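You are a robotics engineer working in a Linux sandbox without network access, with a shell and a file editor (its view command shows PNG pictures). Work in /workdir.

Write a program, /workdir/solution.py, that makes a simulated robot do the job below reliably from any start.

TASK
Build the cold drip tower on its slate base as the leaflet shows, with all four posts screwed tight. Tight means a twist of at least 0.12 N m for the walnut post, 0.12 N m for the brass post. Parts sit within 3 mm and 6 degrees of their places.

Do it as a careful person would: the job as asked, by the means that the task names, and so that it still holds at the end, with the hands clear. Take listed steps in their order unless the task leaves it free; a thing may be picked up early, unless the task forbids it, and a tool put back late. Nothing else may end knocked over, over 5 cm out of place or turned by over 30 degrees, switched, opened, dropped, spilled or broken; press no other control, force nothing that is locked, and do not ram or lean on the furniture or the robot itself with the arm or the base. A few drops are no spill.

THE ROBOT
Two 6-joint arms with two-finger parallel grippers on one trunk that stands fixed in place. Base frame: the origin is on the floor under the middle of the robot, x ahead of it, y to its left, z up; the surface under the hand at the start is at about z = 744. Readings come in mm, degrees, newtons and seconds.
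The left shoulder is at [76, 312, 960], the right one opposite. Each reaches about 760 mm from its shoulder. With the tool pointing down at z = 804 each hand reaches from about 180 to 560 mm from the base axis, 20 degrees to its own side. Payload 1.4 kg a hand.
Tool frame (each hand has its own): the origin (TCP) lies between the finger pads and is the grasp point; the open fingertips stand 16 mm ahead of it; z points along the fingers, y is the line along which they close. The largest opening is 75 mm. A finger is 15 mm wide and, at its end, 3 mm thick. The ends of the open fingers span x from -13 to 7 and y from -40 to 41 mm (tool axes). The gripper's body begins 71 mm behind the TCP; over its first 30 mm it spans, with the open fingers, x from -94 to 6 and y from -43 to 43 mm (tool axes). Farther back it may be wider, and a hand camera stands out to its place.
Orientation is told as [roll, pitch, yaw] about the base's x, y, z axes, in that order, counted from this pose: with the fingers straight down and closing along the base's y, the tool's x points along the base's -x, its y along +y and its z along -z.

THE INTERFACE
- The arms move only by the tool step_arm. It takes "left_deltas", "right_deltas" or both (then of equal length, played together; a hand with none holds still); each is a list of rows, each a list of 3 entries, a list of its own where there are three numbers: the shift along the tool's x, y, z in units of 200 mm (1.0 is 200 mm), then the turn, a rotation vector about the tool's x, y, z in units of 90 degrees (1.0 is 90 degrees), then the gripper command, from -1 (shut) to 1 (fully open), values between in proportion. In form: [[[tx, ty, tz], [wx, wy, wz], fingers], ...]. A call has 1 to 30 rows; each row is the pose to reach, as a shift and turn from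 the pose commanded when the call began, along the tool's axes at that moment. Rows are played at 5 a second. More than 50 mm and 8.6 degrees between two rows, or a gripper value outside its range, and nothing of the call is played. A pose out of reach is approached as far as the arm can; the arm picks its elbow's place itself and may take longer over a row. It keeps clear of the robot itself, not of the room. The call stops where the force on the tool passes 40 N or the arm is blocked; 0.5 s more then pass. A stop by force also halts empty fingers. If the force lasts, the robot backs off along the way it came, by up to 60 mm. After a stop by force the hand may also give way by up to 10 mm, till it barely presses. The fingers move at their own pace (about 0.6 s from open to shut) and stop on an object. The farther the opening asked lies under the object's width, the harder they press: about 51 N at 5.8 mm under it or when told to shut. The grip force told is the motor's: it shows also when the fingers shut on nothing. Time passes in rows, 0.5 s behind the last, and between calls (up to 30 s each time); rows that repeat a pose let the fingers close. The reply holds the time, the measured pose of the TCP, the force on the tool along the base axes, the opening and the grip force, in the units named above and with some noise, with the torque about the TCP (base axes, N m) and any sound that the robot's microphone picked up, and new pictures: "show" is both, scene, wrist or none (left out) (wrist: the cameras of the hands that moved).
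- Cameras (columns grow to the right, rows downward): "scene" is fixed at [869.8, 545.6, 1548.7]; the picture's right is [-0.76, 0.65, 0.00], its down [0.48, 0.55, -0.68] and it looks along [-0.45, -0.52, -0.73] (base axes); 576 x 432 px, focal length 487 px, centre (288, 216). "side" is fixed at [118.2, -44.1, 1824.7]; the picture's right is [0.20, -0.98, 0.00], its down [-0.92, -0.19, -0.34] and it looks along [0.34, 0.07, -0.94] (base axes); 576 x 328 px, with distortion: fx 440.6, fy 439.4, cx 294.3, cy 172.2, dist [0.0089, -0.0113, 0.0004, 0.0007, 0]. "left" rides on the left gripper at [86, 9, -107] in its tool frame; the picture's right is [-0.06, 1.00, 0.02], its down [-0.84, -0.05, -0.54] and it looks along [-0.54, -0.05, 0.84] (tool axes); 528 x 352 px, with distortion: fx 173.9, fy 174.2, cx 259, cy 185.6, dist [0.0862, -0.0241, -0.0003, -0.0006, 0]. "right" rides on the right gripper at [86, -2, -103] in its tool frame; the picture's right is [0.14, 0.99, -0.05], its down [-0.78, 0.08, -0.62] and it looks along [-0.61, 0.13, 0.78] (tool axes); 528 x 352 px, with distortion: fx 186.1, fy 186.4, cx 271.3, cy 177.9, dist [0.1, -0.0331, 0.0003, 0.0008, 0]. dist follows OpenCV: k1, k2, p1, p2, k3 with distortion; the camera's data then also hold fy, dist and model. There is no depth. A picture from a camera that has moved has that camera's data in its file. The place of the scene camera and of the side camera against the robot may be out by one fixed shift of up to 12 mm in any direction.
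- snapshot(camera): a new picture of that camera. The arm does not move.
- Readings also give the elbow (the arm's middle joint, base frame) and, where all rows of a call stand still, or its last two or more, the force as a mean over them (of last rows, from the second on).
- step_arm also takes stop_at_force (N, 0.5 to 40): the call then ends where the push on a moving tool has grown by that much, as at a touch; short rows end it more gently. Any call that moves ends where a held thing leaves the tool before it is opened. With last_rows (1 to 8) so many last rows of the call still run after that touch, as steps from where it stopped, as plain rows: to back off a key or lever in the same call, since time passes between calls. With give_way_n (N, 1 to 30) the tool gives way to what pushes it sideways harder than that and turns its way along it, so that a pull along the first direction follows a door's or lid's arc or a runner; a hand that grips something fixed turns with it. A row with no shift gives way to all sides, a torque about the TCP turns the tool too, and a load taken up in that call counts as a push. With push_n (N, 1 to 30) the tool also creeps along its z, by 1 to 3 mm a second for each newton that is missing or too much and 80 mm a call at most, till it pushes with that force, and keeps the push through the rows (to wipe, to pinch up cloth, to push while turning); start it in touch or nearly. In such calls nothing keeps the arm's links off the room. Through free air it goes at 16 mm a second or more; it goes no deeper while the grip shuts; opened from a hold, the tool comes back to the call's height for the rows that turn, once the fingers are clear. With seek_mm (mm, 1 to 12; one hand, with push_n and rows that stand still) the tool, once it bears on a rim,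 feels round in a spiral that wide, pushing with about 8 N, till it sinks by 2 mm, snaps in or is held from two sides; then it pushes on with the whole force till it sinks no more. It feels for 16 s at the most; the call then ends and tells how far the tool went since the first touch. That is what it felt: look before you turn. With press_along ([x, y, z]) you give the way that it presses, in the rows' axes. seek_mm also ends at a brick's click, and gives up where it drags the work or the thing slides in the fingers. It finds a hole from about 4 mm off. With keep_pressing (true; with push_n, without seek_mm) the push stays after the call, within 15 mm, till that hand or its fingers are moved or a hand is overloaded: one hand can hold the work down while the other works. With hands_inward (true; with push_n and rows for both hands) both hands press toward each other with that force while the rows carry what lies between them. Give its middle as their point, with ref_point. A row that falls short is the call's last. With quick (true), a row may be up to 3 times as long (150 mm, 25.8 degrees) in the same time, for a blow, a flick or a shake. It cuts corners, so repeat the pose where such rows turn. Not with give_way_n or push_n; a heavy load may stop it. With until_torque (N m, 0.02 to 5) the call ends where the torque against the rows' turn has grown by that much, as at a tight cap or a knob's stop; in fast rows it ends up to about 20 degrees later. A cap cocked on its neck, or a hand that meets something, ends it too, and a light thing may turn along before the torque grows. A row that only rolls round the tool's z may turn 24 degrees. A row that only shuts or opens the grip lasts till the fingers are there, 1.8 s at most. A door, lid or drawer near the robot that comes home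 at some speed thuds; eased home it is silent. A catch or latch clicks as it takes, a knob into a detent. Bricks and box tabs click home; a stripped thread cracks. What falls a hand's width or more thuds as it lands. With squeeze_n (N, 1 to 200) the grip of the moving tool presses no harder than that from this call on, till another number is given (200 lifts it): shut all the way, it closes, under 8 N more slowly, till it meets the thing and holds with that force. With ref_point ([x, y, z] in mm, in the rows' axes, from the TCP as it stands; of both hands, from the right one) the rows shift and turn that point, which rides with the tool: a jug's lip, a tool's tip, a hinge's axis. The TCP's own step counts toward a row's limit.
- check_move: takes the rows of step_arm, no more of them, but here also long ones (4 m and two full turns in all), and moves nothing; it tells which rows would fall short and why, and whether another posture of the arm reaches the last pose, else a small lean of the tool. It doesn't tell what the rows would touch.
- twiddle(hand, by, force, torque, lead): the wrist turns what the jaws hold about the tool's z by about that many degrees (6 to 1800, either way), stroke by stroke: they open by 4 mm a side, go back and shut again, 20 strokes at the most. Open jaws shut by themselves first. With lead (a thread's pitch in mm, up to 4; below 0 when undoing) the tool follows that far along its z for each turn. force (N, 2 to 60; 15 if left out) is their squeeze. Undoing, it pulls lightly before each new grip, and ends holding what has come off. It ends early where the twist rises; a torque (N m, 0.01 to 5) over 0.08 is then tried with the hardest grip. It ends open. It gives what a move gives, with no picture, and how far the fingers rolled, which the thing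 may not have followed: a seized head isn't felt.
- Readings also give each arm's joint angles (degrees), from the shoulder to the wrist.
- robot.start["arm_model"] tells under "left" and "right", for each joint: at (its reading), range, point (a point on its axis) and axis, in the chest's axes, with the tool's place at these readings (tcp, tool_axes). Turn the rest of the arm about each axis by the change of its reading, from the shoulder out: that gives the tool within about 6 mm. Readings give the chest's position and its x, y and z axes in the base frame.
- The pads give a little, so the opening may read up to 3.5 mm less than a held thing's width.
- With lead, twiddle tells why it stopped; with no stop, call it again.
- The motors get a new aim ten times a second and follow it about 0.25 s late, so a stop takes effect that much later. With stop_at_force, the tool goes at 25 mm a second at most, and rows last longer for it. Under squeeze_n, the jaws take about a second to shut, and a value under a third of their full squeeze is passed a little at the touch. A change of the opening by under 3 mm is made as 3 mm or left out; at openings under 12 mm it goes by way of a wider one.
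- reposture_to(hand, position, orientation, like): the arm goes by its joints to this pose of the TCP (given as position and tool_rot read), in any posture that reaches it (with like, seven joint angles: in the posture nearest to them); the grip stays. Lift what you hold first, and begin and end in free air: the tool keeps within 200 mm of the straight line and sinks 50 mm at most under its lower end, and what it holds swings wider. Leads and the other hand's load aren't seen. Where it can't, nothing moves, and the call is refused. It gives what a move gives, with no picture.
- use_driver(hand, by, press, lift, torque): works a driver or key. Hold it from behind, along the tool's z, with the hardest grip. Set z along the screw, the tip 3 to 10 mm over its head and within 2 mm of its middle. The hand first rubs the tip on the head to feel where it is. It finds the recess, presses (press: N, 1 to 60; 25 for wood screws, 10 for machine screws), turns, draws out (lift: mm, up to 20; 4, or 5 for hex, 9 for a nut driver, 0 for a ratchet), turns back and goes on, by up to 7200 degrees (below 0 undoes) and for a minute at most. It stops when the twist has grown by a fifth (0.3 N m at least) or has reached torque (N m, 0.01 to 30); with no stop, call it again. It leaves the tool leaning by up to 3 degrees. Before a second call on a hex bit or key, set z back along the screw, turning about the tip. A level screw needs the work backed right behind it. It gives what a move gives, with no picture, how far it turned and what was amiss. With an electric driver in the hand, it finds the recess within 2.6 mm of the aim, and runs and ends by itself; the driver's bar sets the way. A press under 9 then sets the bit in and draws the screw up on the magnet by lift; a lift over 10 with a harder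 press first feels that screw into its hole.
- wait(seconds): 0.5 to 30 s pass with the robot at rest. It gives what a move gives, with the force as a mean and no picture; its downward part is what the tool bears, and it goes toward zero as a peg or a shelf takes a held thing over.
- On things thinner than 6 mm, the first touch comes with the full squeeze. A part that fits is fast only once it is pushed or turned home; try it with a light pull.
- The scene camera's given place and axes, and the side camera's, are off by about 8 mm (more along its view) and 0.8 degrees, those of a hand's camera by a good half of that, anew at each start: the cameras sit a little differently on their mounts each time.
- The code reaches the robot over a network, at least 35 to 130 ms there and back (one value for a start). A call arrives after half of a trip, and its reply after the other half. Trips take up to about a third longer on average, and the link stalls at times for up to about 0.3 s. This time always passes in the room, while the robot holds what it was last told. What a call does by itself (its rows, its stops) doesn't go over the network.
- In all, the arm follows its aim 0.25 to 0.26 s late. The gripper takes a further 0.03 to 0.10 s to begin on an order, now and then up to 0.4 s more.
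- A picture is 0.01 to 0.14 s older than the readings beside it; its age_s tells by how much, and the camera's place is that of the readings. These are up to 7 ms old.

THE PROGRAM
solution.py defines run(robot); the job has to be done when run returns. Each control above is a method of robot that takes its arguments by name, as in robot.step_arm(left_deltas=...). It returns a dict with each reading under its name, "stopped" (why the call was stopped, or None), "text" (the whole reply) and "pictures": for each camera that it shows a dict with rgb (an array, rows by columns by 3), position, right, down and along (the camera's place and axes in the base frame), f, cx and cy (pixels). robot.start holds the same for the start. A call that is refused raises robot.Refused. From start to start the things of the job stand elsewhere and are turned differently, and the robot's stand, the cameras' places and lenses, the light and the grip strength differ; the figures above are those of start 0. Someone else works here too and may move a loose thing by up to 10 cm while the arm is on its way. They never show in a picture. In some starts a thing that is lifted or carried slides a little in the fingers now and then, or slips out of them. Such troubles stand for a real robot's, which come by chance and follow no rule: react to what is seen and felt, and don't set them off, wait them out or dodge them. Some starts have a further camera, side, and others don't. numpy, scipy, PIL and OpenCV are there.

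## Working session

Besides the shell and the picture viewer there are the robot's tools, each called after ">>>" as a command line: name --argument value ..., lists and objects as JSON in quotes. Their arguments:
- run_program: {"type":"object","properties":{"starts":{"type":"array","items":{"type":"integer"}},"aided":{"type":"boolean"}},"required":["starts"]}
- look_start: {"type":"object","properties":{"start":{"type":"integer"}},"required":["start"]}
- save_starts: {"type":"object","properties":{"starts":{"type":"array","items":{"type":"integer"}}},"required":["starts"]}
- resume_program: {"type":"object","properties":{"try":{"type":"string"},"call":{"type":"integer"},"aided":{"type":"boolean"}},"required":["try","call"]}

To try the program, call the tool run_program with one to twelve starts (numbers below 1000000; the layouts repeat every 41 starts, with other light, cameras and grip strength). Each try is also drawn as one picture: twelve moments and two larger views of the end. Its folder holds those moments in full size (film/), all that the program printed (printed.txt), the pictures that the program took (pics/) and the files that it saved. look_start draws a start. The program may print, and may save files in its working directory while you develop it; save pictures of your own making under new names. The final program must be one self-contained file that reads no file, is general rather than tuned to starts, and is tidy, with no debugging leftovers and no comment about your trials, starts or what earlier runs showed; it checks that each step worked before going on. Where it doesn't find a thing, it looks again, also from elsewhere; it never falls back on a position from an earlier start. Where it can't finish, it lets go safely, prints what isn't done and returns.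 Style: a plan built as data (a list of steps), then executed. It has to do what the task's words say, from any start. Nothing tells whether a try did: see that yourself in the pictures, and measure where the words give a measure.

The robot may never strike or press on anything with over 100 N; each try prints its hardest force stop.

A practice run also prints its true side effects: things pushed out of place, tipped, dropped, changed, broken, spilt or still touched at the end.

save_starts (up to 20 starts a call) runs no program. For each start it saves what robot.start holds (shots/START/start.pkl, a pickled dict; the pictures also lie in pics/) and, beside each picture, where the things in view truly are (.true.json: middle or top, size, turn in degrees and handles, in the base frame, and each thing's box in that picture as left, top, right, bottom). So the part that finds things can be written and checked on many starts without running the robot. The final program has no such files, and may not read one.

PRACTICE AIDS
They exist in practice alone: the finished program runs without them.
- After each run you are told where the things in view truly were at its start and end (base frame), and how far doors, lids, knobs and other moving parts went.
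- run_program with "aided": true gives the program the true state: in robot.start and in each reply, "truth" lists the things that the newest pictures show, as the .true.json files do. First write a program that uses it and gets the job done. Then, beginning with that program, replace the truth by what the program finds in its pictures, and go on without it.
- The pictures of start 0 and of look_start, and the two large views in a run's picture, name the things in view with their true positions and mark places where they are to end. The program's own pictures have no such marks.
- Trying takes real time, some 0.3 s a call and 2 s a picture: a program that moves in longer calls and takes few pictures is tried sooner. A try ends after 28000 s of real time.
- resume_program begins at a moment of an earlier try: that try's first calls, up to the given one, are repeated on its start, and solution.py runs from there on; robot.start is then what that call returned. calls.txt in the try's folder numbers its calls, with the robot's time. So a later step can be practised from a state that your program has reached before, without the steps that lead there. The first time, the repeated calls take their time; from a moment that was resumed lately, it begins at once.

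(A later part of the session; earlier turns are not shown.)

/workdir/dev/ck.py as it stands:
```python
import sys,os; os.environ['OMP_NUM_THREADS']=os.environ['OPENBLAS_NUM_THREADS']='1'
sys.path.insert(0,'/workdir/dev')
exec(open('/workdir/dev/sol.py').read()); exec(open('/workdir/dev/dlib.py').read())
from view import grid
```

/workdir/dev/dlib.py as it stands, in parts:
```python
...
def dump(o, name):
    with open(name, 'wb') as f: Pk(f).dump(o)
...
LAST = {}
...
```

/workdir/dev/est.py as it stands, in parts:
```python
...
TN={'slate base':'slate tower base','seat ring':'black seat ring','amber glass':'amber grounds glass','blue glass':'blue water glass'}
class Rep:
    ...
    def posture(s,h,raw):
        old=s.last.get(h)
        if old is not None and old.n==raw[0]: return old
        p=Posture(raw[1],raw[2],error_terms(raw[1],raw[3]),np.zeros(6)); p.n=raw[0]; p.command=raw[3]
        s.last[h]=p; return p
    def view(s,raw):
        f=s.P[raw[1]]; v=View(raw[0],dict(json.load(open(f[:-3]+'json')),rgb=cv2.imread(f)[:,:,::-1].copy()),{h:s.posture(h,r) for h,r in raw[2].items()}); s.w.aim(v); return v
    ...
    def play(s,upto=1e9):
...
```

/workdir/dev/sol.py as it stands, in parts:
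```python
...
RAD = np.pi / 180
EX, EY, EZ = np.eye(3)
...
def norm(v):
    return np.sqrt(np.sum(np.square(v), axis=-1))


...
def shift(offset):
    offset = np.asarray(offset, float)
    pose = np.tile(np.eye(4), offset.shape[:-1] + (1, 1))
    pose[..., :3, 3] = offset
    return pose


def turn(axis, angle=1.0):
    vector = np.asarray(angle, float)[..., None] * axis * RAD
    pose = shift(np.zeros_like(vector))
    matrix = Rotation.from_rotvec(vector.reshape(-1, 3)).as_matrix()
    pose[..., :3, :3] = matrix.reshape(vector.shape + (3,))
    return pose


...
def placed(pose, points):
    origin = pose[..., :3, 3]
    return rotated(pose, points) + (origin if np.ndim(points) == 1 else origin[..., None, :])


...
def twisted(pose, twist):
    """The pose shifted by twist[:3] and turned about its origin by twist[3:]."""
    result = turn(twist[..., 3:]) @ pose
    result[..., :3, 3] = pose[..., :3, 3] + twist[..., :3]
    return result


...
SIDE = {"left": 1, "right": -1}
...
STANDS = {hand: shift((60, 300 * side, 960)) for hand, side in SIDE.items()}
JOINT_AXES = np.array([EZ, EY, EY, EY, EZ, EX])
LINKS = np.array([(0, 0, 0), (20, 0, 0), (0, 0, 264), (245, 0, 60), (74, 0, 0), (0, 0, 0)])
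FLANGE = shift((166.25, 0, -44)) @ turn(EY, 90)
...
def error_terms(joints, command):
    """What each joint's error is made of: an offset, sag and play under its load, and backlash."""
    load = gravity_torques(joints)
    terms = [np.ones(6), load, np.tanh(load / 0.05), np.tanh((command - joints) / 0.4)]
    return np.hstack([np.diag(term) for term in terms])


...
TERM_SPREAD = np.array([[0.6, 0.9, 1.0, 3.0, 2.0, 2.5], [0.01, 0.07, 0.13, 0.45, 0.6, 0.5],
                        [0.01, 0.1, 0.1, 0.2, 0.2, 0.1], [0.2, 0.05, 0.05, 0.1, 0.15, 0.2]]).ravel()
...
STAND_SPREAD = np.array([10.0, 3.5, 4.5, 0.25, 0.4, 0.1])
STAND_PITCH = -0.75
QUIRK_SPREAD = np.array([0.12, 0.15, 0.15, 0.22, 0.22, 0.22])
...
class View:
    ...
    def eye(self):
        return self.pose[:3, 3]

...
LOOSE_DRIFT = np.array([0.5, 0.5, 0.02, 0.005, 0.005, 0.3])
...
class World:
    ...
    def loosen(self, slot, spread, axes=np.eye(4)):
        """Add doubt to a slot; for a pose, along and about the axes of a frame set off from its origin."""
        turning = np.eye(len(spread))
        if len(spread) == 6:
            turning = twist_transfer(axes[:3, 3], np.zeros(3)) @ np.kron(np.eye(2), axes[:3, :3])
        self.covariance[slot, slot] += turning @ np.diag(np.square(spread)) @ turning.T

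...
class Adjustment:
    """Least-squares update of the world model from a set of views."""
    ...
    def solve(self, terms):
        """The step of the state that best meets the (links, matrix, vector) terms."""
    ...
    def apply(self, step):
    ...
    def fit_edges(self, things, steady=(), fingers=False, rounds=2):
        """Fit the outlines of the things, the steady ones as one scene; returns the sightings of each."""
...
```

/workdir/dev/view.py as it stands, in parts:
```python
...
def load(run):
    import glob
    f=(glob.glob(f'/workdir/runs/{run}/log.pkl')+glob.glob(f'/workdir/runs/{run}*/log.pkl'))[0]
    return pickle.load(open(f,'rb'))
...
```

```bash
cd /workdir/dev; cat > t27.py <<'E'
"""true camera poses: things pinned to the truth, wide quirks"""
from est import *
import est
R=Rep(sys.argv[1],False); out=[]
L=pickle.load(open(R.dir+'/calls.pkl','rb')); T={(x['name'],round(x['centre'][0]/9),round(x['centre'][1]/9)):x for n,k,o in L[:54] for x in o.get('truth') or []}; T=list(T.values())
N={'slate tower base':(190,120),'long deck':(170,58),'short deck':(128,58)}
ts=sum(sum(x['size'][:2]) for x in T if x['name'] in N)/sum(sum(N[x['name']]) for x in T if x['name'] in N)
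def note(n,V,S):
    for v in V:
        s=[s for t,l in S.items() for s in l if s.view is v and t and not t.holder]; W=sum(x.trust.sum() for x in s)+1e-9
        out.append(dict(n=n,hand=v.hand,q=v.posture.joints,cmd=v.posture.command,pose=v.pose,share=sum(x.trust.sum()*x.support for x in s)/W,W=W,mount=R.w.mounts[v.hand],given=M0[v.hand],held=[t.shape.name for t in R.w.things if t.holder==v.hand]))
M0=dict(R.w.mounts); last={}; _t=track
def pin(w):
    V=[R.view(r) for r in R.ev[0][2][0]]; QUIRK_SPREAD[:]*=4; print('scale',w.scale,ts); w.covariance*=25
    for t in w.things: w.loosen(t.slot,(1,1,1,0,0,0))
    a=Adjustment(w,V); terms=[]; l=np.zeros((1,len(a.gone))); l[0,0]=1; terms.append((l,np.eye(1)*1e4,np.array([1e6*(ts/w.scale-1)]))); P=[]
    for t in w.things:
        c=placed(t.pose,EZ*t.shape.height*ts/2); e=min([x['centre']-c for x in T if x['name']==TN.get(t.shape.name,t.shape.name)],key=norm,default=None)
        if e is not None and norm(e)<18: l=np.zeros((3,len(a.gone))); l[:,t.slot.start:t.slot.start+3]=np.eye(3); terms.append((l,np.eye(3)*6,6*e)); P.append((t,c+e))
    a.apply(a.solve(terms)); S=Adjustment(w,V).fit_edges(w.things,w.things,rounds=4); note(0,V,S)
    E=np.array([placed(t.pose,EZ*t.shape.height*ts/2)-c for t,c in P]); C=np.array([c for t,c in P]); C-=C.mean(0)
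    print('pinned',w.scale,E.mean(0),E.std(0),'stretch%',100*(E*C).sum(0)/(C*C).sum(0))
def track(w,V,th,wanted,ls):
    if not last: pin(w)
    same=all(norm(v.posture.joints-last.get(v.hand,0))<4 for v in V)
    if same and last['n']>=1: return None
    last['n']=last['n']+1 if same else 0
    if not same: last.update({v.hand:v.posture.joints for v in V})
    return _t(w,V,w.things,wanted,ls)
est.track=track; LOOSE_DRIFT*=.3
for n,V,wanted,r,old,truth in R.play(int(sys.argv[2])+.5):
    if r is not None: note(n,V,LAST['S'])
pickle.dump(out,open(f'/workdir/tmp/cam{sys.argv[1]}.pkl','wb')); print(len(out))
E
(python3 t27.py 016_start81 900 > /tmp/a.txt 2>&1 &); python3 t27.py 016_start69 700; python3 t27.py 016_start52 700; cat /tmp/a.txt
```

```text
Traceback (most recent call last):
  File "/workdir/dev/t27.py", line 31, in <module>
    for n,V,wanted,r,old,truth in R.play(int(sys.argv[2])+.5):
                                  ~~~~~~^^^^^^^^^^^^^^^^^^^^^
  File "/workdir/dev/est.py", line 41, in play
    r=track(*s.args); yield n,V,wanted,r,{s.T[i]:v for i,v in a[4].items()},a[6]
  File "/workdir/dev/t27.py", line 24, in track
    if not last: pin(w)
                 ~~~^^^
  File "/workdir/dev/t27.py", line 14, in pin
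    V=[R.view(r) for r in R.ev[0][2][0]]; QUIRK_SPREAD[:]*=4; print('scale',w.scale,ts); w.covariance*=25
                          ~~~~~~~~~~^^^
TypeError: 'int' object is not iterableTraceback (most recent call last):
  File "/workdir/dev/t27.py", line 31, in <module>
    for n,V,wanted,r,old,truth in R.play(int(sys.argv[2])+.5):
                                  ~~~~~~^^^^^^^^^^^^^^^^^^^^^
  File "/workdir/dev/est.py", line 41, in play
    r=track(*s.args); yield n,V,wanted,r,{s.T[i]:v for i,v in a[4].items()},a[6]
  File "/workdir/dev/t27.py", line 24, in track
    if not last: pin(w)
                 ~~~^^^
  File "/workdir/dev/t27.py", line 14, in pin
    V=[R.view(r) for r in R.ev[0][2][0]]; QUIRK_SPREAD[:]*=4; print('scale',w.scale,ts); w.covariance*=25
                          ~~~~~~~~~~^^^
TypeError: 'int' object is not iterable
Traceback (most recent call last):
  File "/workdir/dev/t27.py", line 31, in <module>
    for n,V,wanted,r,old,truth in R.play(int(sys.argv[2])+.5):
                                  ~~~~~~^^^^^^^^^^^^^^^^^^^^^
  File "/workdir/dev/est.py", line 41, in play
    r=track(*s.args); yield n,V,wanted,r,{s.T[i]:v for i,v in a[4].items()},a[6]
  File "/workdir/dev/t27.py", line 24, in track
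    if not last: pin(w)
                 ~~~^^^
  File "/workdir/dev/t27.py", line 14, in pin
    V=[R.view(r) for r in R.ev[0][2][0]]; QUIRK_SPREAD[:]*=4; print('scale',w.scale,ts); w.covariance*=25
                          ~~~~~~~~~~^^^
TypeError: 'int' object is not iterable
```

```bash
cd /workdir/dev; sed -i "s/R.ev\[0\]\[2\]\[0\]/[e for e in R.ev if e[0]=='survey'][0][2][0]/" t27.py
cat > t28.py <<'E'
from ck import *
from scipy.optimize import least_squares
D=[]
for f in sorted(glob.glob('/workdir/tmp/cam016*.pkl')):
    o=pickle.load(open(f,'rb'))
    for h in SIDE:
        x=[a for a in o if a['hand']==h and a['share']>.7 and a['W']>150]; x=[a for a,b in zip(x,x[1:]+[None]) if b is None or norm(a['q']-b['q'])>8]
        D.append((f[-6:-4],h,np.array([a['q'] for a in x]),np.array([error_terms(a['q'],a['cmd']) for a in x]),np.array([a['pose'] for a in x]),x[0]['given'],x[-1]['mount'],x))
def model(p,d,ex):
    _,h,q,T,P,G,M,x=d; j=q+T@(p[:24]*TERM_SPREAD); e=p[36:]; L=LINKS.astype(float)
    if ex=='gain': j=j+q*e*.01
    if ex=='sin': j=j+np.sin(q*RAD)*e[:6]+np.cos(q*RAD)*e[6:]
    if ex=='links': L=L+np.r_[np.zeros(3),e].reshape(6,3)*3
    F=twisted(STANDS[h]@turn(EY,STAND_PITCH),p[24:30]*STAND_SPREAD)
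    for k in range(6):
        F=F@shift(L[k])
        if ex=='axes' and k: F=F@turn(e[3*k-3:3*k]*.5)
        F=F@turn(JOINT_AXES[k],j[:,k])
    F=F@FLANGE@twisted(G,p[30:36]*(4,4,4,.4,.4,.4))
    return np.c_[(P-F)[:,:3,3],Rotation.from_matrix(P[:,:3,:3]@F[:,:3,:3].transpose(0,2,1)).as_rotvec()/RAD]
if __name__=='__main__':
  for ex,n in (('',0),('gain',6),('sin',12),('links',15),('axes',15)):
    print('==',ex)
    for d in D:
        r=least_squares(lambda p:np.r_[(model(p,d,ex)/(.6,.6,.6,.13,.13,.13)).ravel(),p],np.zeros(36+n),loss='soft_l1',f_scale=2); e=model(r.x,d,ex)
        print(d[0],d[1][0],len(e),round(r.cost),e.std(0),r.x[36:].round(1) if n else (r.x[24:30]*STAND_SPREAD).round(1))
E
(python3 t27.py 016_start81 900 > /tmp/a.txt 2>&1 &); python3 t27.py 016_start69 700; python3 t27.py 016_start52 700; sleep 20; cat /tmp/a.txt; python3 t28.py
```

```text
scale 0.928447507131381 0.9475138121546961
pinned 0.9472505605546877 [-0.03 -0.05 -0.01] [0.7  0.98 0.35] stretch% [ 0.7   0.35 -0.39]
164
scale 1.0424414092239185 1.0566298342541436
pinned 1.0564081887255892 [-0.08 -0.03 -0.  ] [0.45 0.68 0.36] stretch% [0.37 0.22 0.56]
162
scale 1.0573080476141914 1.0718232044198894
pinned 1.0715882964258219 [-0.    0.04 -0.  ] [0.54 0.8  0.42] stretch% [0.67 0.29 0.17]
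188
== 
52 l 41 159 [0.7  1.02 0.86 0.15 0.12 0.14] [ 6.5 -1.1 -2.4 -0.1  0.2 -0. ]
52 r 31 206 [1.37 1.32 1.28 0.19 0.16 0.18] [-12.6  -4.6   7.4  -0.   -0.1  -0. ]
69 l 29 255 [1.56 1.38 1.48 0.16 0.23 0.2 ] [-19.2  -1.5   6.5  -0.3  -0.5   0. ]
69 r 30 146 [0.94 1.06 0.84 0.15 0.16 0.14] [ 6.7  1.6  0.6  0.   0.1 -0. ]
81 l 64 238 [0.83 0.8  0.81 0.11 0.14 0.17] [-7.6 -2.2  2.9 -0.1  0.5 -0. ]
81 r 47 140 [0.7  0.82 0.74 0.09 0.13 0.08] [-2.4  2.4  6.1 -0.1  0.1  0. ]
== gain
52 l 41 154 [0.67 1.02 0.87 0.15 0.13 0.13] [ 0.1  0.5  0.1  0.1 -0.4 -0.1]
52 r 31 203 [1.28 1.34 1.29 0.19 0.16 0.18] [ 0.2  0.2  0.2  0.3  0.4 -0. ]
69 l 29 233 [1.46 1.41 1.19 0.16 0.2  0.19] [ 0.4  3.7  0.2  0.1 -0.2  0.3]
69 r 30 135 [0.87 0.98 0.85 0.15 0.15 0.14] [ 0.4  0.4  0.2 -0.1 -0.2 -0. ]
81 l 64 206 [0.77 0.73 0.7  0.11 0.13 0.15] [ 0.2 -0.   0.6  0.4  0.2 -0.2]
81 r 47 124 [0.55 0.81 0.64 0.09 0.13 0.09] [ 0.2  0.6  0.6  0.7 -0.4 -0. ]
== sin
52 l 41 151 [0.65 1.03 0.82 0.14 0.13 0.13] [ 0.1  0.9  0.1  0.1 -0.4 -0.  -0.   0.4 -0.  -0.   0.2 -0.1]
52 r 31 192 [1.22 1.28 1.23 0.17 0.16 0.18] [-0.1  0.1  0.2  0.3 -0.1 -0.1 -0.7  0.2 -0.4  0.1 -0.7  0.2]
69 l 29 226 [1.48 1.34 1.15 0.15 0.2  0.21] [ 0.4  0.9  0.2  0.6 -0.3  0.2 -0.3 -1.6  0.   0.6  0.1 -0.1]
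69 r 30 133 [0.86 0.97 0.86 0.15 0.15 0.14] [ 0.3  0.2  0.2  0.4 -0.1 -0.   0.1 -0.1 -0.1  0.4  0.1  0. ]
81 l 64 197 [0.72 0.71 0.69 0.11 0.15 0.12] [ 0.1 -0.2  0.4  0.3  0.2 -0.   0.  -0.2  0.2 -0.1  0.1 -0.3]
81 r 47 121 [0.53 0.79 0.65 0.09 0.12 0.09] [ 0.1  0.7  0.4  0.4 -0.4 -0.  -0.  -0.   0.3 -0.3 -0.1 -0. ]
== links
52 l 41 154 [0.66 0.99 0.85 0.15 0.13 0.14] [-0.4 -0.1 -0.3  0.  -0.1  0.2  0.1 -0.1  0.1  0.3 -0.1  0.1 -0.5 -0.1  0.1]
52 r 31 181 [1.15 1.2  1.22 0.18 0.16 0.18] [-0.1  0.   0.6  0.2  0.   0.7  0.   0.  -0.5  0.8  0.   0.1  0.   0.5  0.1]
69 l 29 226 [1.25 1.41 1.39 0.14 0.21 0.2 ] [-1.1 -0.   0.3 -0.6 -0.   0.7  0.7 -0.  -0.6  0.1 -0.   0.7  0.8 -0.3  0.7]
69 r 30 128 [0.8  0.97 0.79 0.15 0.16 0.14] [ 0.7 -0.  -0.1 -0.3 -0.   0.5 -0.1 -0.  -0.2  0.5 -0.   0.1  1.1  0.3  0.1]
81 l 64 208 [0.77 0.7  0.69 0.11 0.13 0.17] [-0.6 -0.1  0.3  0.3 -0.1  0.6  0.4 -0.1  0.   0.5 -0.1 -0.1  0.   0.1 -0.1]
81 r 47 111 [0.48 0.77 0.6  0.09 0.12 0.09] [-0.3 -0.   0.4 -0.1 -0.   0.5  0.6 -0.  -0.1  0.1 -0.   0.2  0.4 -0.1  0.2]
== axes
52 l 41 155 [0.69 1.01 0.85 0.14 0.12 0.15] [ 0.2 -0.   0.1  0.1  0.1 -0.4 -0.1  0.1 -0.1 -0.   0.7  0.2 -0.1 -0.3  0.2]
52 r 31 187 [1.23 1.1  1.23 0.17 0.16 0.18] [-1.1  0.3 -0.4 -0.   0.4  0.5  0.2 -0.2  0.6  0.4  1.7  0.1  0.1  0.1  0.1]
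69 l 29 235 [1.4  1.35 1.46 0.14 0.2  0.2 ] [ 0.4 -0.3  0.2 -0.1  0.7  0.1 -0.2 -0.3 -0.3  0.4  3.3 -0.   0.1  0.7 -0. ]
69 r 30 133 [0.89 0.99 0.81 0.15 0.13 0.14] [-0.2  0.  -0.3 -0.3  0.2  0.5 -0.2  0.   0.  -0.4  2.1 -0.1 -0.1 -0.1 -0.1]
81 l 64 231 [0.82 0.78 0.8  0.11 0.14 0.17] [-0.4  0.1 -0.6  0.1  0.1  0.   0.1 -0.1 -0.  -0.  -0.1  0.3 -0.2 -0.   0.3]
81 r 47 127 [0.62 0.77 0.75 0.09 0.11 0.07] [ 0.   0.1  0.3 -0.1  0.2 -0.2  0.1 -0.1  0.2 -0.1  2.2 -0.2 -0.1 -0.1 -0.2]
```

```bash
cd /workdir && wc -l src/*.py dev/*.py && cat src/a_geometry.py src/e_motion.py
```

```text
   200 src/a_geometry.py
   298 src/b_shapes.py
   576 src/c_vision.py
   361 src/d_finding.py
   146 src/e_motion.py
   291 src/f_planning.py
    37 src/g_plan.py
   142 src/h_looking.py
   339 src/i_building.py
    15 dev/a3.py
    52 dev/boxpnp.py
     4 dev/build.py
    10 dev/calls.py
     4 dev/ck.py
    89 dev/dlib.py
    14 dev/e1.py
    32 dev/e2.py
    31 dev/e3.py
    32 dev/e4.py
    14 dev/e5.py
    59 dev/est.py
    21 dev/evt.py
    26 dev/fake.py
    59 dev/fitfinger.py
    47 dev/fitk.py
     1 dev/lim.py
     8 dev/mont.py
    59 dev/off.py
    18 dev/plot.py
    25 dev/rec.py
    17 dev/rect.py
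    43 dev/sba.py
  2406 dev/sol.py
     8 dev/sub.py
    15 dev/t1.py
    19 dev/t10.py
    36 dev/t11.py
    32 dev/t12.py
    10 dev/t13.py
    14 dev/t14.py
     3 dev/t15.py
    14 dev/t16.py
    23 dev/t17.py
    15 dev/t18.py
    12 dev/t19.py
    23 dev/t2.py
    14 dev/t20.py
    21 dev/t21.py
    25 dev/t22.py
    24 dev/t23.py
     8 dev/t24.py
    13 dev/t25.py
    30 dev/t26.py
    33 dev/t27.py
    26 dev/t28.py
     7 dev/t3.py
     9 dev/t4.py
    18 dev/t5.py
    29 dev/t6.py
    13 dev/t7.py
    19 dev/t8.py
    18 dev/t9.py
    10 dev/tr.py
    22 dev/view.py
    31 dev/x1.py
    22 dev/x2.py
    22 dev/x3.py
    36 dev/x4.py
    17 dev/x5.py
    88 dev/xlib.py
  6255 total
"""Builds the cold drip tower on its slate base.

The hand cameras calibrate the arms and locate the parts by fitting shape models
to edges. PLAN lists the leaflet's steps; each is carried out and then checked.
Lengths are in mm, angles in degrees, poses are 4 x 4 matrices in the base frame.
"""
from copy import copy
from dataclasses import dataclass
from itertools import combinations, product

import cv2
import numpy as np
from scipy.spatial import cKDTree
from scipy.spatial.transform import Rotation

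# ---------------------------------------------------------------- geometry

RAD = np.pi / 180
EX, EY, EZ = np.eye(3)


class Failed(Exception):
    """An action did not have the result it was meant to have."""


class Missed(Failed):
    """The pictures do not show a thing where it is believed to be."""

    def __init__(self, thing):
        super().__init__(f"the {thing.shape.name} is not seen where it should be")
        self.thing = thing


def norm(v):
    return np.sqrt(np.sum(np.square(v), axis=-1))


def unit(v):
    return v / np.maximum(norm(v), 1e-12)[..., None]


def shift(offset):
    offset = np.asarray(offset, float)
    pose = np.tile(np.eye(4), offset.shape[:-1] + (1, 1))
    pose[..., :3, 3] = offset
    return pose


def turn(axis, angle=1.0):
    vector = np.asarray(angle, float)[..., None] * axis * RAD
    pose = shift(np.zeros_like(vector))
    matrix = Rotation.from_rotvec(vector.reshape(-1, 3)).as_matrix()
    pose[..., :3, :3] = matrix.reshape(vector.shape + (3,))
    return pose


def inverse(pose):
    return np.linalg.inv(pose)


def attitude_of(pose):
    return shift(-pose[..., :3, 3]) @ pose


def rotated(pose, vectors):
    return np.asarray(vectors, float) @ np.swapaxes(pose[..., :3, :3], -1, -2)


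def placed(pose, points):
    origin = pose[..., :3, 3]
    return rotated(pose, points) + (origin if np.ndim(points) == 1 else origin[..., None, :])


def raised(pose, height):
    return shift(np.multiply.outer(height, EZ)) @ pose


def backed(tool, distance):
    return tool @ shift(np.multiply.outer(distance, -EZ))


def twisted(pose, twist):
    """The pose shifted by twist[:3] and turned about its origin by twist[3:]."""
    result = turn(twist[..., 3:]) @ pose
    result[..., :3, 3] = pose[..., :3, 3] + twist[..., :3]
    return result


def twist_between(start, end):
    angle = Rotation.from_matrix(end[:3, :3] @ start[:3, :3].T).as_rotvec() / RAD
    return np.r_[end[:3, 3] - start[:3, 3], angle]


def twist_transfer(source, target):
    """Matrix that restates a twist about one point as a twist about another."""
    matrix = np.eye(6)
    matrix[:3, 3:] = np.cross(np.eye(3), target - source).T * RAD
    return matrix


def lean(pose):
    return np.arccos(np.clip(pose[..., 2, 2], -1, 1)) / RAD


def is_lying(pose):
    return 45 < lean(pose) < 135


def heading(vector):
    return np.arctan2(vector[..., 1], vector[..., 0]) / RAD


def aligned(pose, direction):
    """The pose turned by the least angle that points its z along the direction."""
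    axis = np.cross(pose[:3, 2], direction)
    angle = np.arctan2(norm(axis), pose[:3, 2] @ direction) / RAD
    return twisted(pose, np.r_[0, 0, 0, unit(axis) * angle])


# -------------------------------------------------------------- kinematics

SIDE = {"left": 1, "right": -1}
OTHER = {"left": "right", "right": "left"}
STANDS = {hand: shift((60, 300 * side, 960)) for hand, side in SIDE.items()}
JOINT_AXES = np.array([EZ, EY, EY, EY, EZ, EX])
LINKS = np.array([(0, 0, 0), (20, 0, 0), (0, 0, 264), (245, 0, 60), (74, 0, 0), (0, 0, 0)])
FLANGE = shift((166.25, 0, -44)) @ turn(EY, 90)
JOINT_LOW = np.array([-140, -88, -74, -88, -88, -118])
JOINT_HIGH = np.array([140, 118, 85, 88, 88, 118])
FULL_OPENING = 75.0
LINK_MASSES = [(1, 1.3, (0, 0, 132)), (2, 1.0, (122, 0, 45)), (3, 0.45, (60, 0, 45)),
               (4, 0.4, (20, 0, 0)), (5, 0.7, (75, 0, -5))]


def link_frames(stand, joints):
    """Frames of the six links and of the tool."""
    frames = [stand]
    for k in range(6):
        frames.append(frames[-1] @ shift(LINKS[k]) @ turn(JOINT_AXES[k], joints[..., k]))
    return np.stack(frames[1:] + [frames[-1] @ FLANGE], axis=-3)


def forward(stand, joints):
    return link_frames(stand, joints)[..., 6, :, :]


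def backward(stand, pose):
    """Joint angles for a tool pose; beyond reach the elbow ends outside its range."""
    wrist = inverse(stand) @ pose @ inverse(FLANGE)
    centre = wrist[..., :3, 3]
    swing = heading(centre)
    m = turn(EZ, -swing) @ wrist
    pitch = np.arctan2(-m[..., 2, 0], m[..., 0, 0])
    x = norm(centre[..., :2]) - LINKS[1, 0] - LINKS[4, 0] * np.cos(pitch)
    z = centre[..., 2] + LINKS[4, 0] * np.sin(pitch)
    upper, lower = norm(LINKS[2]), norm(LINKS[3])
    bend = np.arccos(np.clip((x * x + z * z - upper ** 2 - lower ** 2) / (2 * upper * lower), -1, 1))
    lift = np.arctan2(x, z) - np.arctan2(lower * np.sin(bend), upper + lower * np.cos(bend))
    elbow = bend - np.arctan2(LINKS[3, 0], LINKS[3, 2])
    return np.stack([swing * RAD, lift, elbow, pitch - lift - elbow,
                     np.arcsin(np.clip(m[..., 1, 0], -1, 1)),
                     np.arctan2(-m[..., 1, 2], m[..., 1, 1])], axis=-1) / RAD


def joint_room(joints):
    return np.minimum(joints - JOINT_LOW, JOINT_HIGH - joints).min(axis=-1)


def jacobian(frames):
    """Twist of the tool for one degree at each joint."""
    axes = np.einsum("kij,kj->ki", frames[:6, :3, :3], JOINT_AXES)
    return np.r_[np.cross(axes, frames[6, :3, 3] - frames[:6, :3, 3]).T * RAD, axes.T]


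def gravity_torques(joints):
    frames = link_frames(np.eye(4), joints)
    levers = np.cross(np.einsum("kij,kj->ki", frames[:6, :3, :3], JOINT_AXES), EZ)
    torques = np.zeros(6)
    for link, mass, centre in LINK_MASSES:
        moments = np.sum((placed(frames[link], centre) - frames[:6, :3, 3]) * levers, axis=1)
        torques[:link + 1] += 0.00981 * mass * moments[:link + 1]
    return torques


def read_pose(hand, reply):
    roll, pitch, yaw = reply[hand + "_tool_rot"]
    attitude = turn(EZ, yaw) @ turn(EY, pitch) @ turn(EX, roll) @ turn(EY, 180)
    return shift(reply[hand + "_position"]) @ attitude


def read_joints(hand, reply):
    """The joint readings, sharpened by the finer reading of the tool's pose."""
    told, side = reply[hand + "_joint angles"], SIDE[hand]
    joints = np.array([-side * told[0], told[1], told[3] - 90, told[4],
                       side * (told[5] - 90), -side * told[6]])
    weights = np.repeat([0.3, 1.0], 3)
    frames = link_frames(STANDS[hand], joints)
    slope = jacobian(frames) * weights[:, None]
    miss = twist_between(frames[6], read_pose(hand, reply)) * weights
    return joints + np.linalg.solve(slope.T @ slope + np.eye(6), slope.T @ miss)
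# ------------------------------------------------------------------ motion

DEAD_BAND = np.array([0.45, 1.3, 1.2, 1.0, 0.75, 0.85])
DRAG = np.array([0.4, 0.9, 0.85, 0.7, 0.7, 0.8])
DROOP = np.array([0, 0.42, 0, 0.25, 0, 0])
SHAKE = DEAD_BAND * (1, 1, -1, 1, 1, 1)
FADING = np.r_[np.linspace(1.6, 0.4, 12), 0]
MOST_ROWS = 30


def tool_pose(place, azimuth, tilt):
    """The tool at a place, with its fingers tilted from straight down toward the azimuth."""
    return shift(place) @ turn(EZ, azimuth) @ turn(EY, 180 - np.asarray(tilt))


def line_between(start, end, count):
    return twisted(start, np.outer(np.arange(1, count + 1) / count, twist_between(start, end)))


def row_sizes(poses):
    """Each step between the poses, as a share of what one row may do."""
    steps = inverse(poses[:-1]) @ poses[1:]
    return np.maximum(norm(steps[:, :3, 3]) / 50, Rotation.from_matrix(steps[:, :3, :3]).magnitude() / RAD / 8.6)


class Arms:
    """Moves the soft, sticky arms to true poses, and takes their cameras' pictures."""

    def __init__(self, robot, world):
        self.robot, self.world = robot, world
        self.commands = {hand: read_joints(hand, robot.start) for hand in SIDE}
        self.openings = dict.fromkeys(SIDE, FULL_OPENING)
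        self.droops = dict.fromkeys(SIDE, DROOP)
        self.postures = {hand: posture_of(hand, robot.start, self.commands[hand]) for hand in SIDE}
        self.reply, self.views, self.adrift = robot.start, {}, set()

    def joints(self, hand):
        return self.world.true_joints(hand, self.postures[hand])

    def tool(self, hand):
        return self.world.tool(hand, self.postures[hand])

    def offsets(self, hand):
        """How much the true joint angles exceed the readings."""
        return self.postures[hand].terms @ self.world.errors[hand]

    def readings_for(self, hand, joints):
        """What the joints read when they truly stand at these angles."""
        errors, slack = self.world.errors[hand], self.postures[hand].slack
        readings = joints - self.offsets(hand)
        return np.array([true - error_terms(near, near) @ errors - slack for true, near in zip(joints, readings)])

    def move(self, hand, commands, **options):
        """Send joint commands as rows."""
        fingers = float(np.clip(2 * self.openings[hand] / FULL_OPENING - 1, -1, 1))
        way = np.array([self.commands[hand], *commands])
        counts = (row_sizes(forward(STANDS[hand], way)) / 0.95).astype(int)
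        commands = np.concatenate([np.linspace(a, b, count + 2)[1:] for a, b, count in zip(way, way[1:], counts)])
        for first in range(0, len(commands), MOST_ROWS):
            part = commands[first:first + MOST_ROWS]
            moves = inverse(forward(STANDS[hand], self.commands[hand])) @ forward(STANDS[hand], part)
            twists = [twist_between(np.eye(4), move) for move in moves]
            rows = [[(twist[:3] / 200).tolist(), (twist[3:] / 90).tolist(), fingers] for twist in twists]
            try:
                self.reply = self.robot.step_arm(**{hand + "_deltas": rows}, **options)
            except self.robot.Refused as refusal:
                raise Failed(f"a move of the {hand} arm was refused: {refusal}") from refusal
            stopped = self.reply["stopped"] or ("out of reach" if "out of reach" in self.reply["text"] else None)
            self.commands[hand] = read_joints(hand, self.reply) if stopped else part[-1]
            for side, old in list(self.postures.items()):
                self.postures[side] = new = posture_of(side, self.reply, self.commands[side])
                new.slack = old.slack * np.exp(-(norm(new.joints - old.joints) / 25) ** 2)
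            if stopped:
                self.adrift.add(hand)
                raise Failed(f"the {hand} arm was stopped: {stopped}")

    def _leading(self, hand, joints):
        """Commands that run ahead of a way through true joint angles by the joints' friction."""
        readings = self.readings_for(hand, joints)
        anchor, pull, commands = self.postures[hand].joints, np.zeros(6), []
        for reading in readings:
            moving = np.abs(reading - anchor) > 0.05
            pull, anchor = np.where(moving, np.sign(reading - anchor), pull), np.where(moving, reading, anchor)
            commands.append(reading + pull * DRAG - self.droops[hand])
        return commands

    def travel(self, hand, corners, pace=0.62):
        """Go through true joint angles, easing in and out."""
        corners = [self.joints(hand), *corners]
        way = np.concatenate([np.linspace(a, b, 40) for a, b in zip(corners, corners[1:])])
        gone = np.r_[0, np.cumsum(row_sizes(forward(STANDS[hand], way)) + 1e-6)]
        count = int(gone[-1] / pace) + 3
        speeds = np.minimum(np.minimum(np.arange(count), np.arange(count)[::-1]) + 1, 3)
        marks = np.cumsum(speeds) / speeds.sum() * gone[-1]
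        commands = self._leading(hand, np.transpose([np.interp(marks, gone, column) for column in way.T]))
        self.move(hand, commands + commands[-1:])

    def follow(self, hand, poses):
        commands = self._leading(hand, backward(self.world.stands[hand], poses))
        self.move(hand, commands + commands[-1:])

    def glide(self, hand, *poses, step=8.0):
        """Go along straight lines through true poses."""
        way = [self.tool(hand)]
        for pose in poses:
            twist = twist_between(way[-1], pose)
            way.extend(line_between(way[-1], pose, int(max(norm(twist[:3]) / step, norm(twist[3:]) / min(step, 7))) + 1))
        self.follow(hand, np.array(way[1:]))

    def _shake(self, hand, goals, sizes):
        """Go through joint readings with a shake that frees the joints from their friction; returns the miss."""
        self.move(hand, goals - self.droops[hand] + np.outer(sizes * np.resize((1, 1, -1, -1), len(sizes)), SHAKE))
        return self.postures[hand].joints - goals[-1]

    def settle(self, hand, pose, learning=0.0):
        """Come to rest on a nearby pose; in free air the miss tells how the arm droops."""
        miss = self._shake(hand, self.readings_for(hand, backward(self.world.stands[hand], pose[None])), FADING)
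        self.droops[hand] = self.droops[hand] + learning * np.clip(miss, -1, 1)
        return miss

    def lower(self, hand, pose, depth, circling=0.0):
        """Sink slowly from a pose, feeling round in a small circle."""
        count = min(21, int(depth * (2 if circling else 1)) + 2)
        sizes = np.r_[np.full(count, FADING[2]), FADING[4:]]
        shares = np.minimum(np.arange(1, len(sizes) + 1) / count, 1)
        offsets = turn(EZ, 52 * np.arange(len(sizes)))[:, :3, 0] * (circling * (shares < 1))[:, None]
        poses = shift(offsets - np.outer(shares * depth, EZ)) @ pose
        self._shake(hand, self.readings_for(hand, backward(self.world.stands[hand], poses)), sizes)

    def resume(self, hand):
        """After a stop, find out what the arm's command is by shaking about it."""
        if hand in self.adrift:
            self.adrift.remove(hand)
            self._shake(hand, [self.commands[hand] + self.droops[hand]], FADING)
            self.commands[hand] = self.postures[hand].joints - self.droops[hand]

    def grip(self, hand, opening, **options):
        self.openings[hand] = opening
        self.move(hand, [self.postures[hand].joints - self.droops[hand]] * (6 if opening == 0 else 3), **options)
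        return self.postures[hand].opening

    def look(self, hand):
        picture = self.robot.snapshot(camera=hand)["pictures"][hand]
        self.views[hand] = view = View(hand, picture, dict(self.postures))
        self.world.aim(view)
        return view
```

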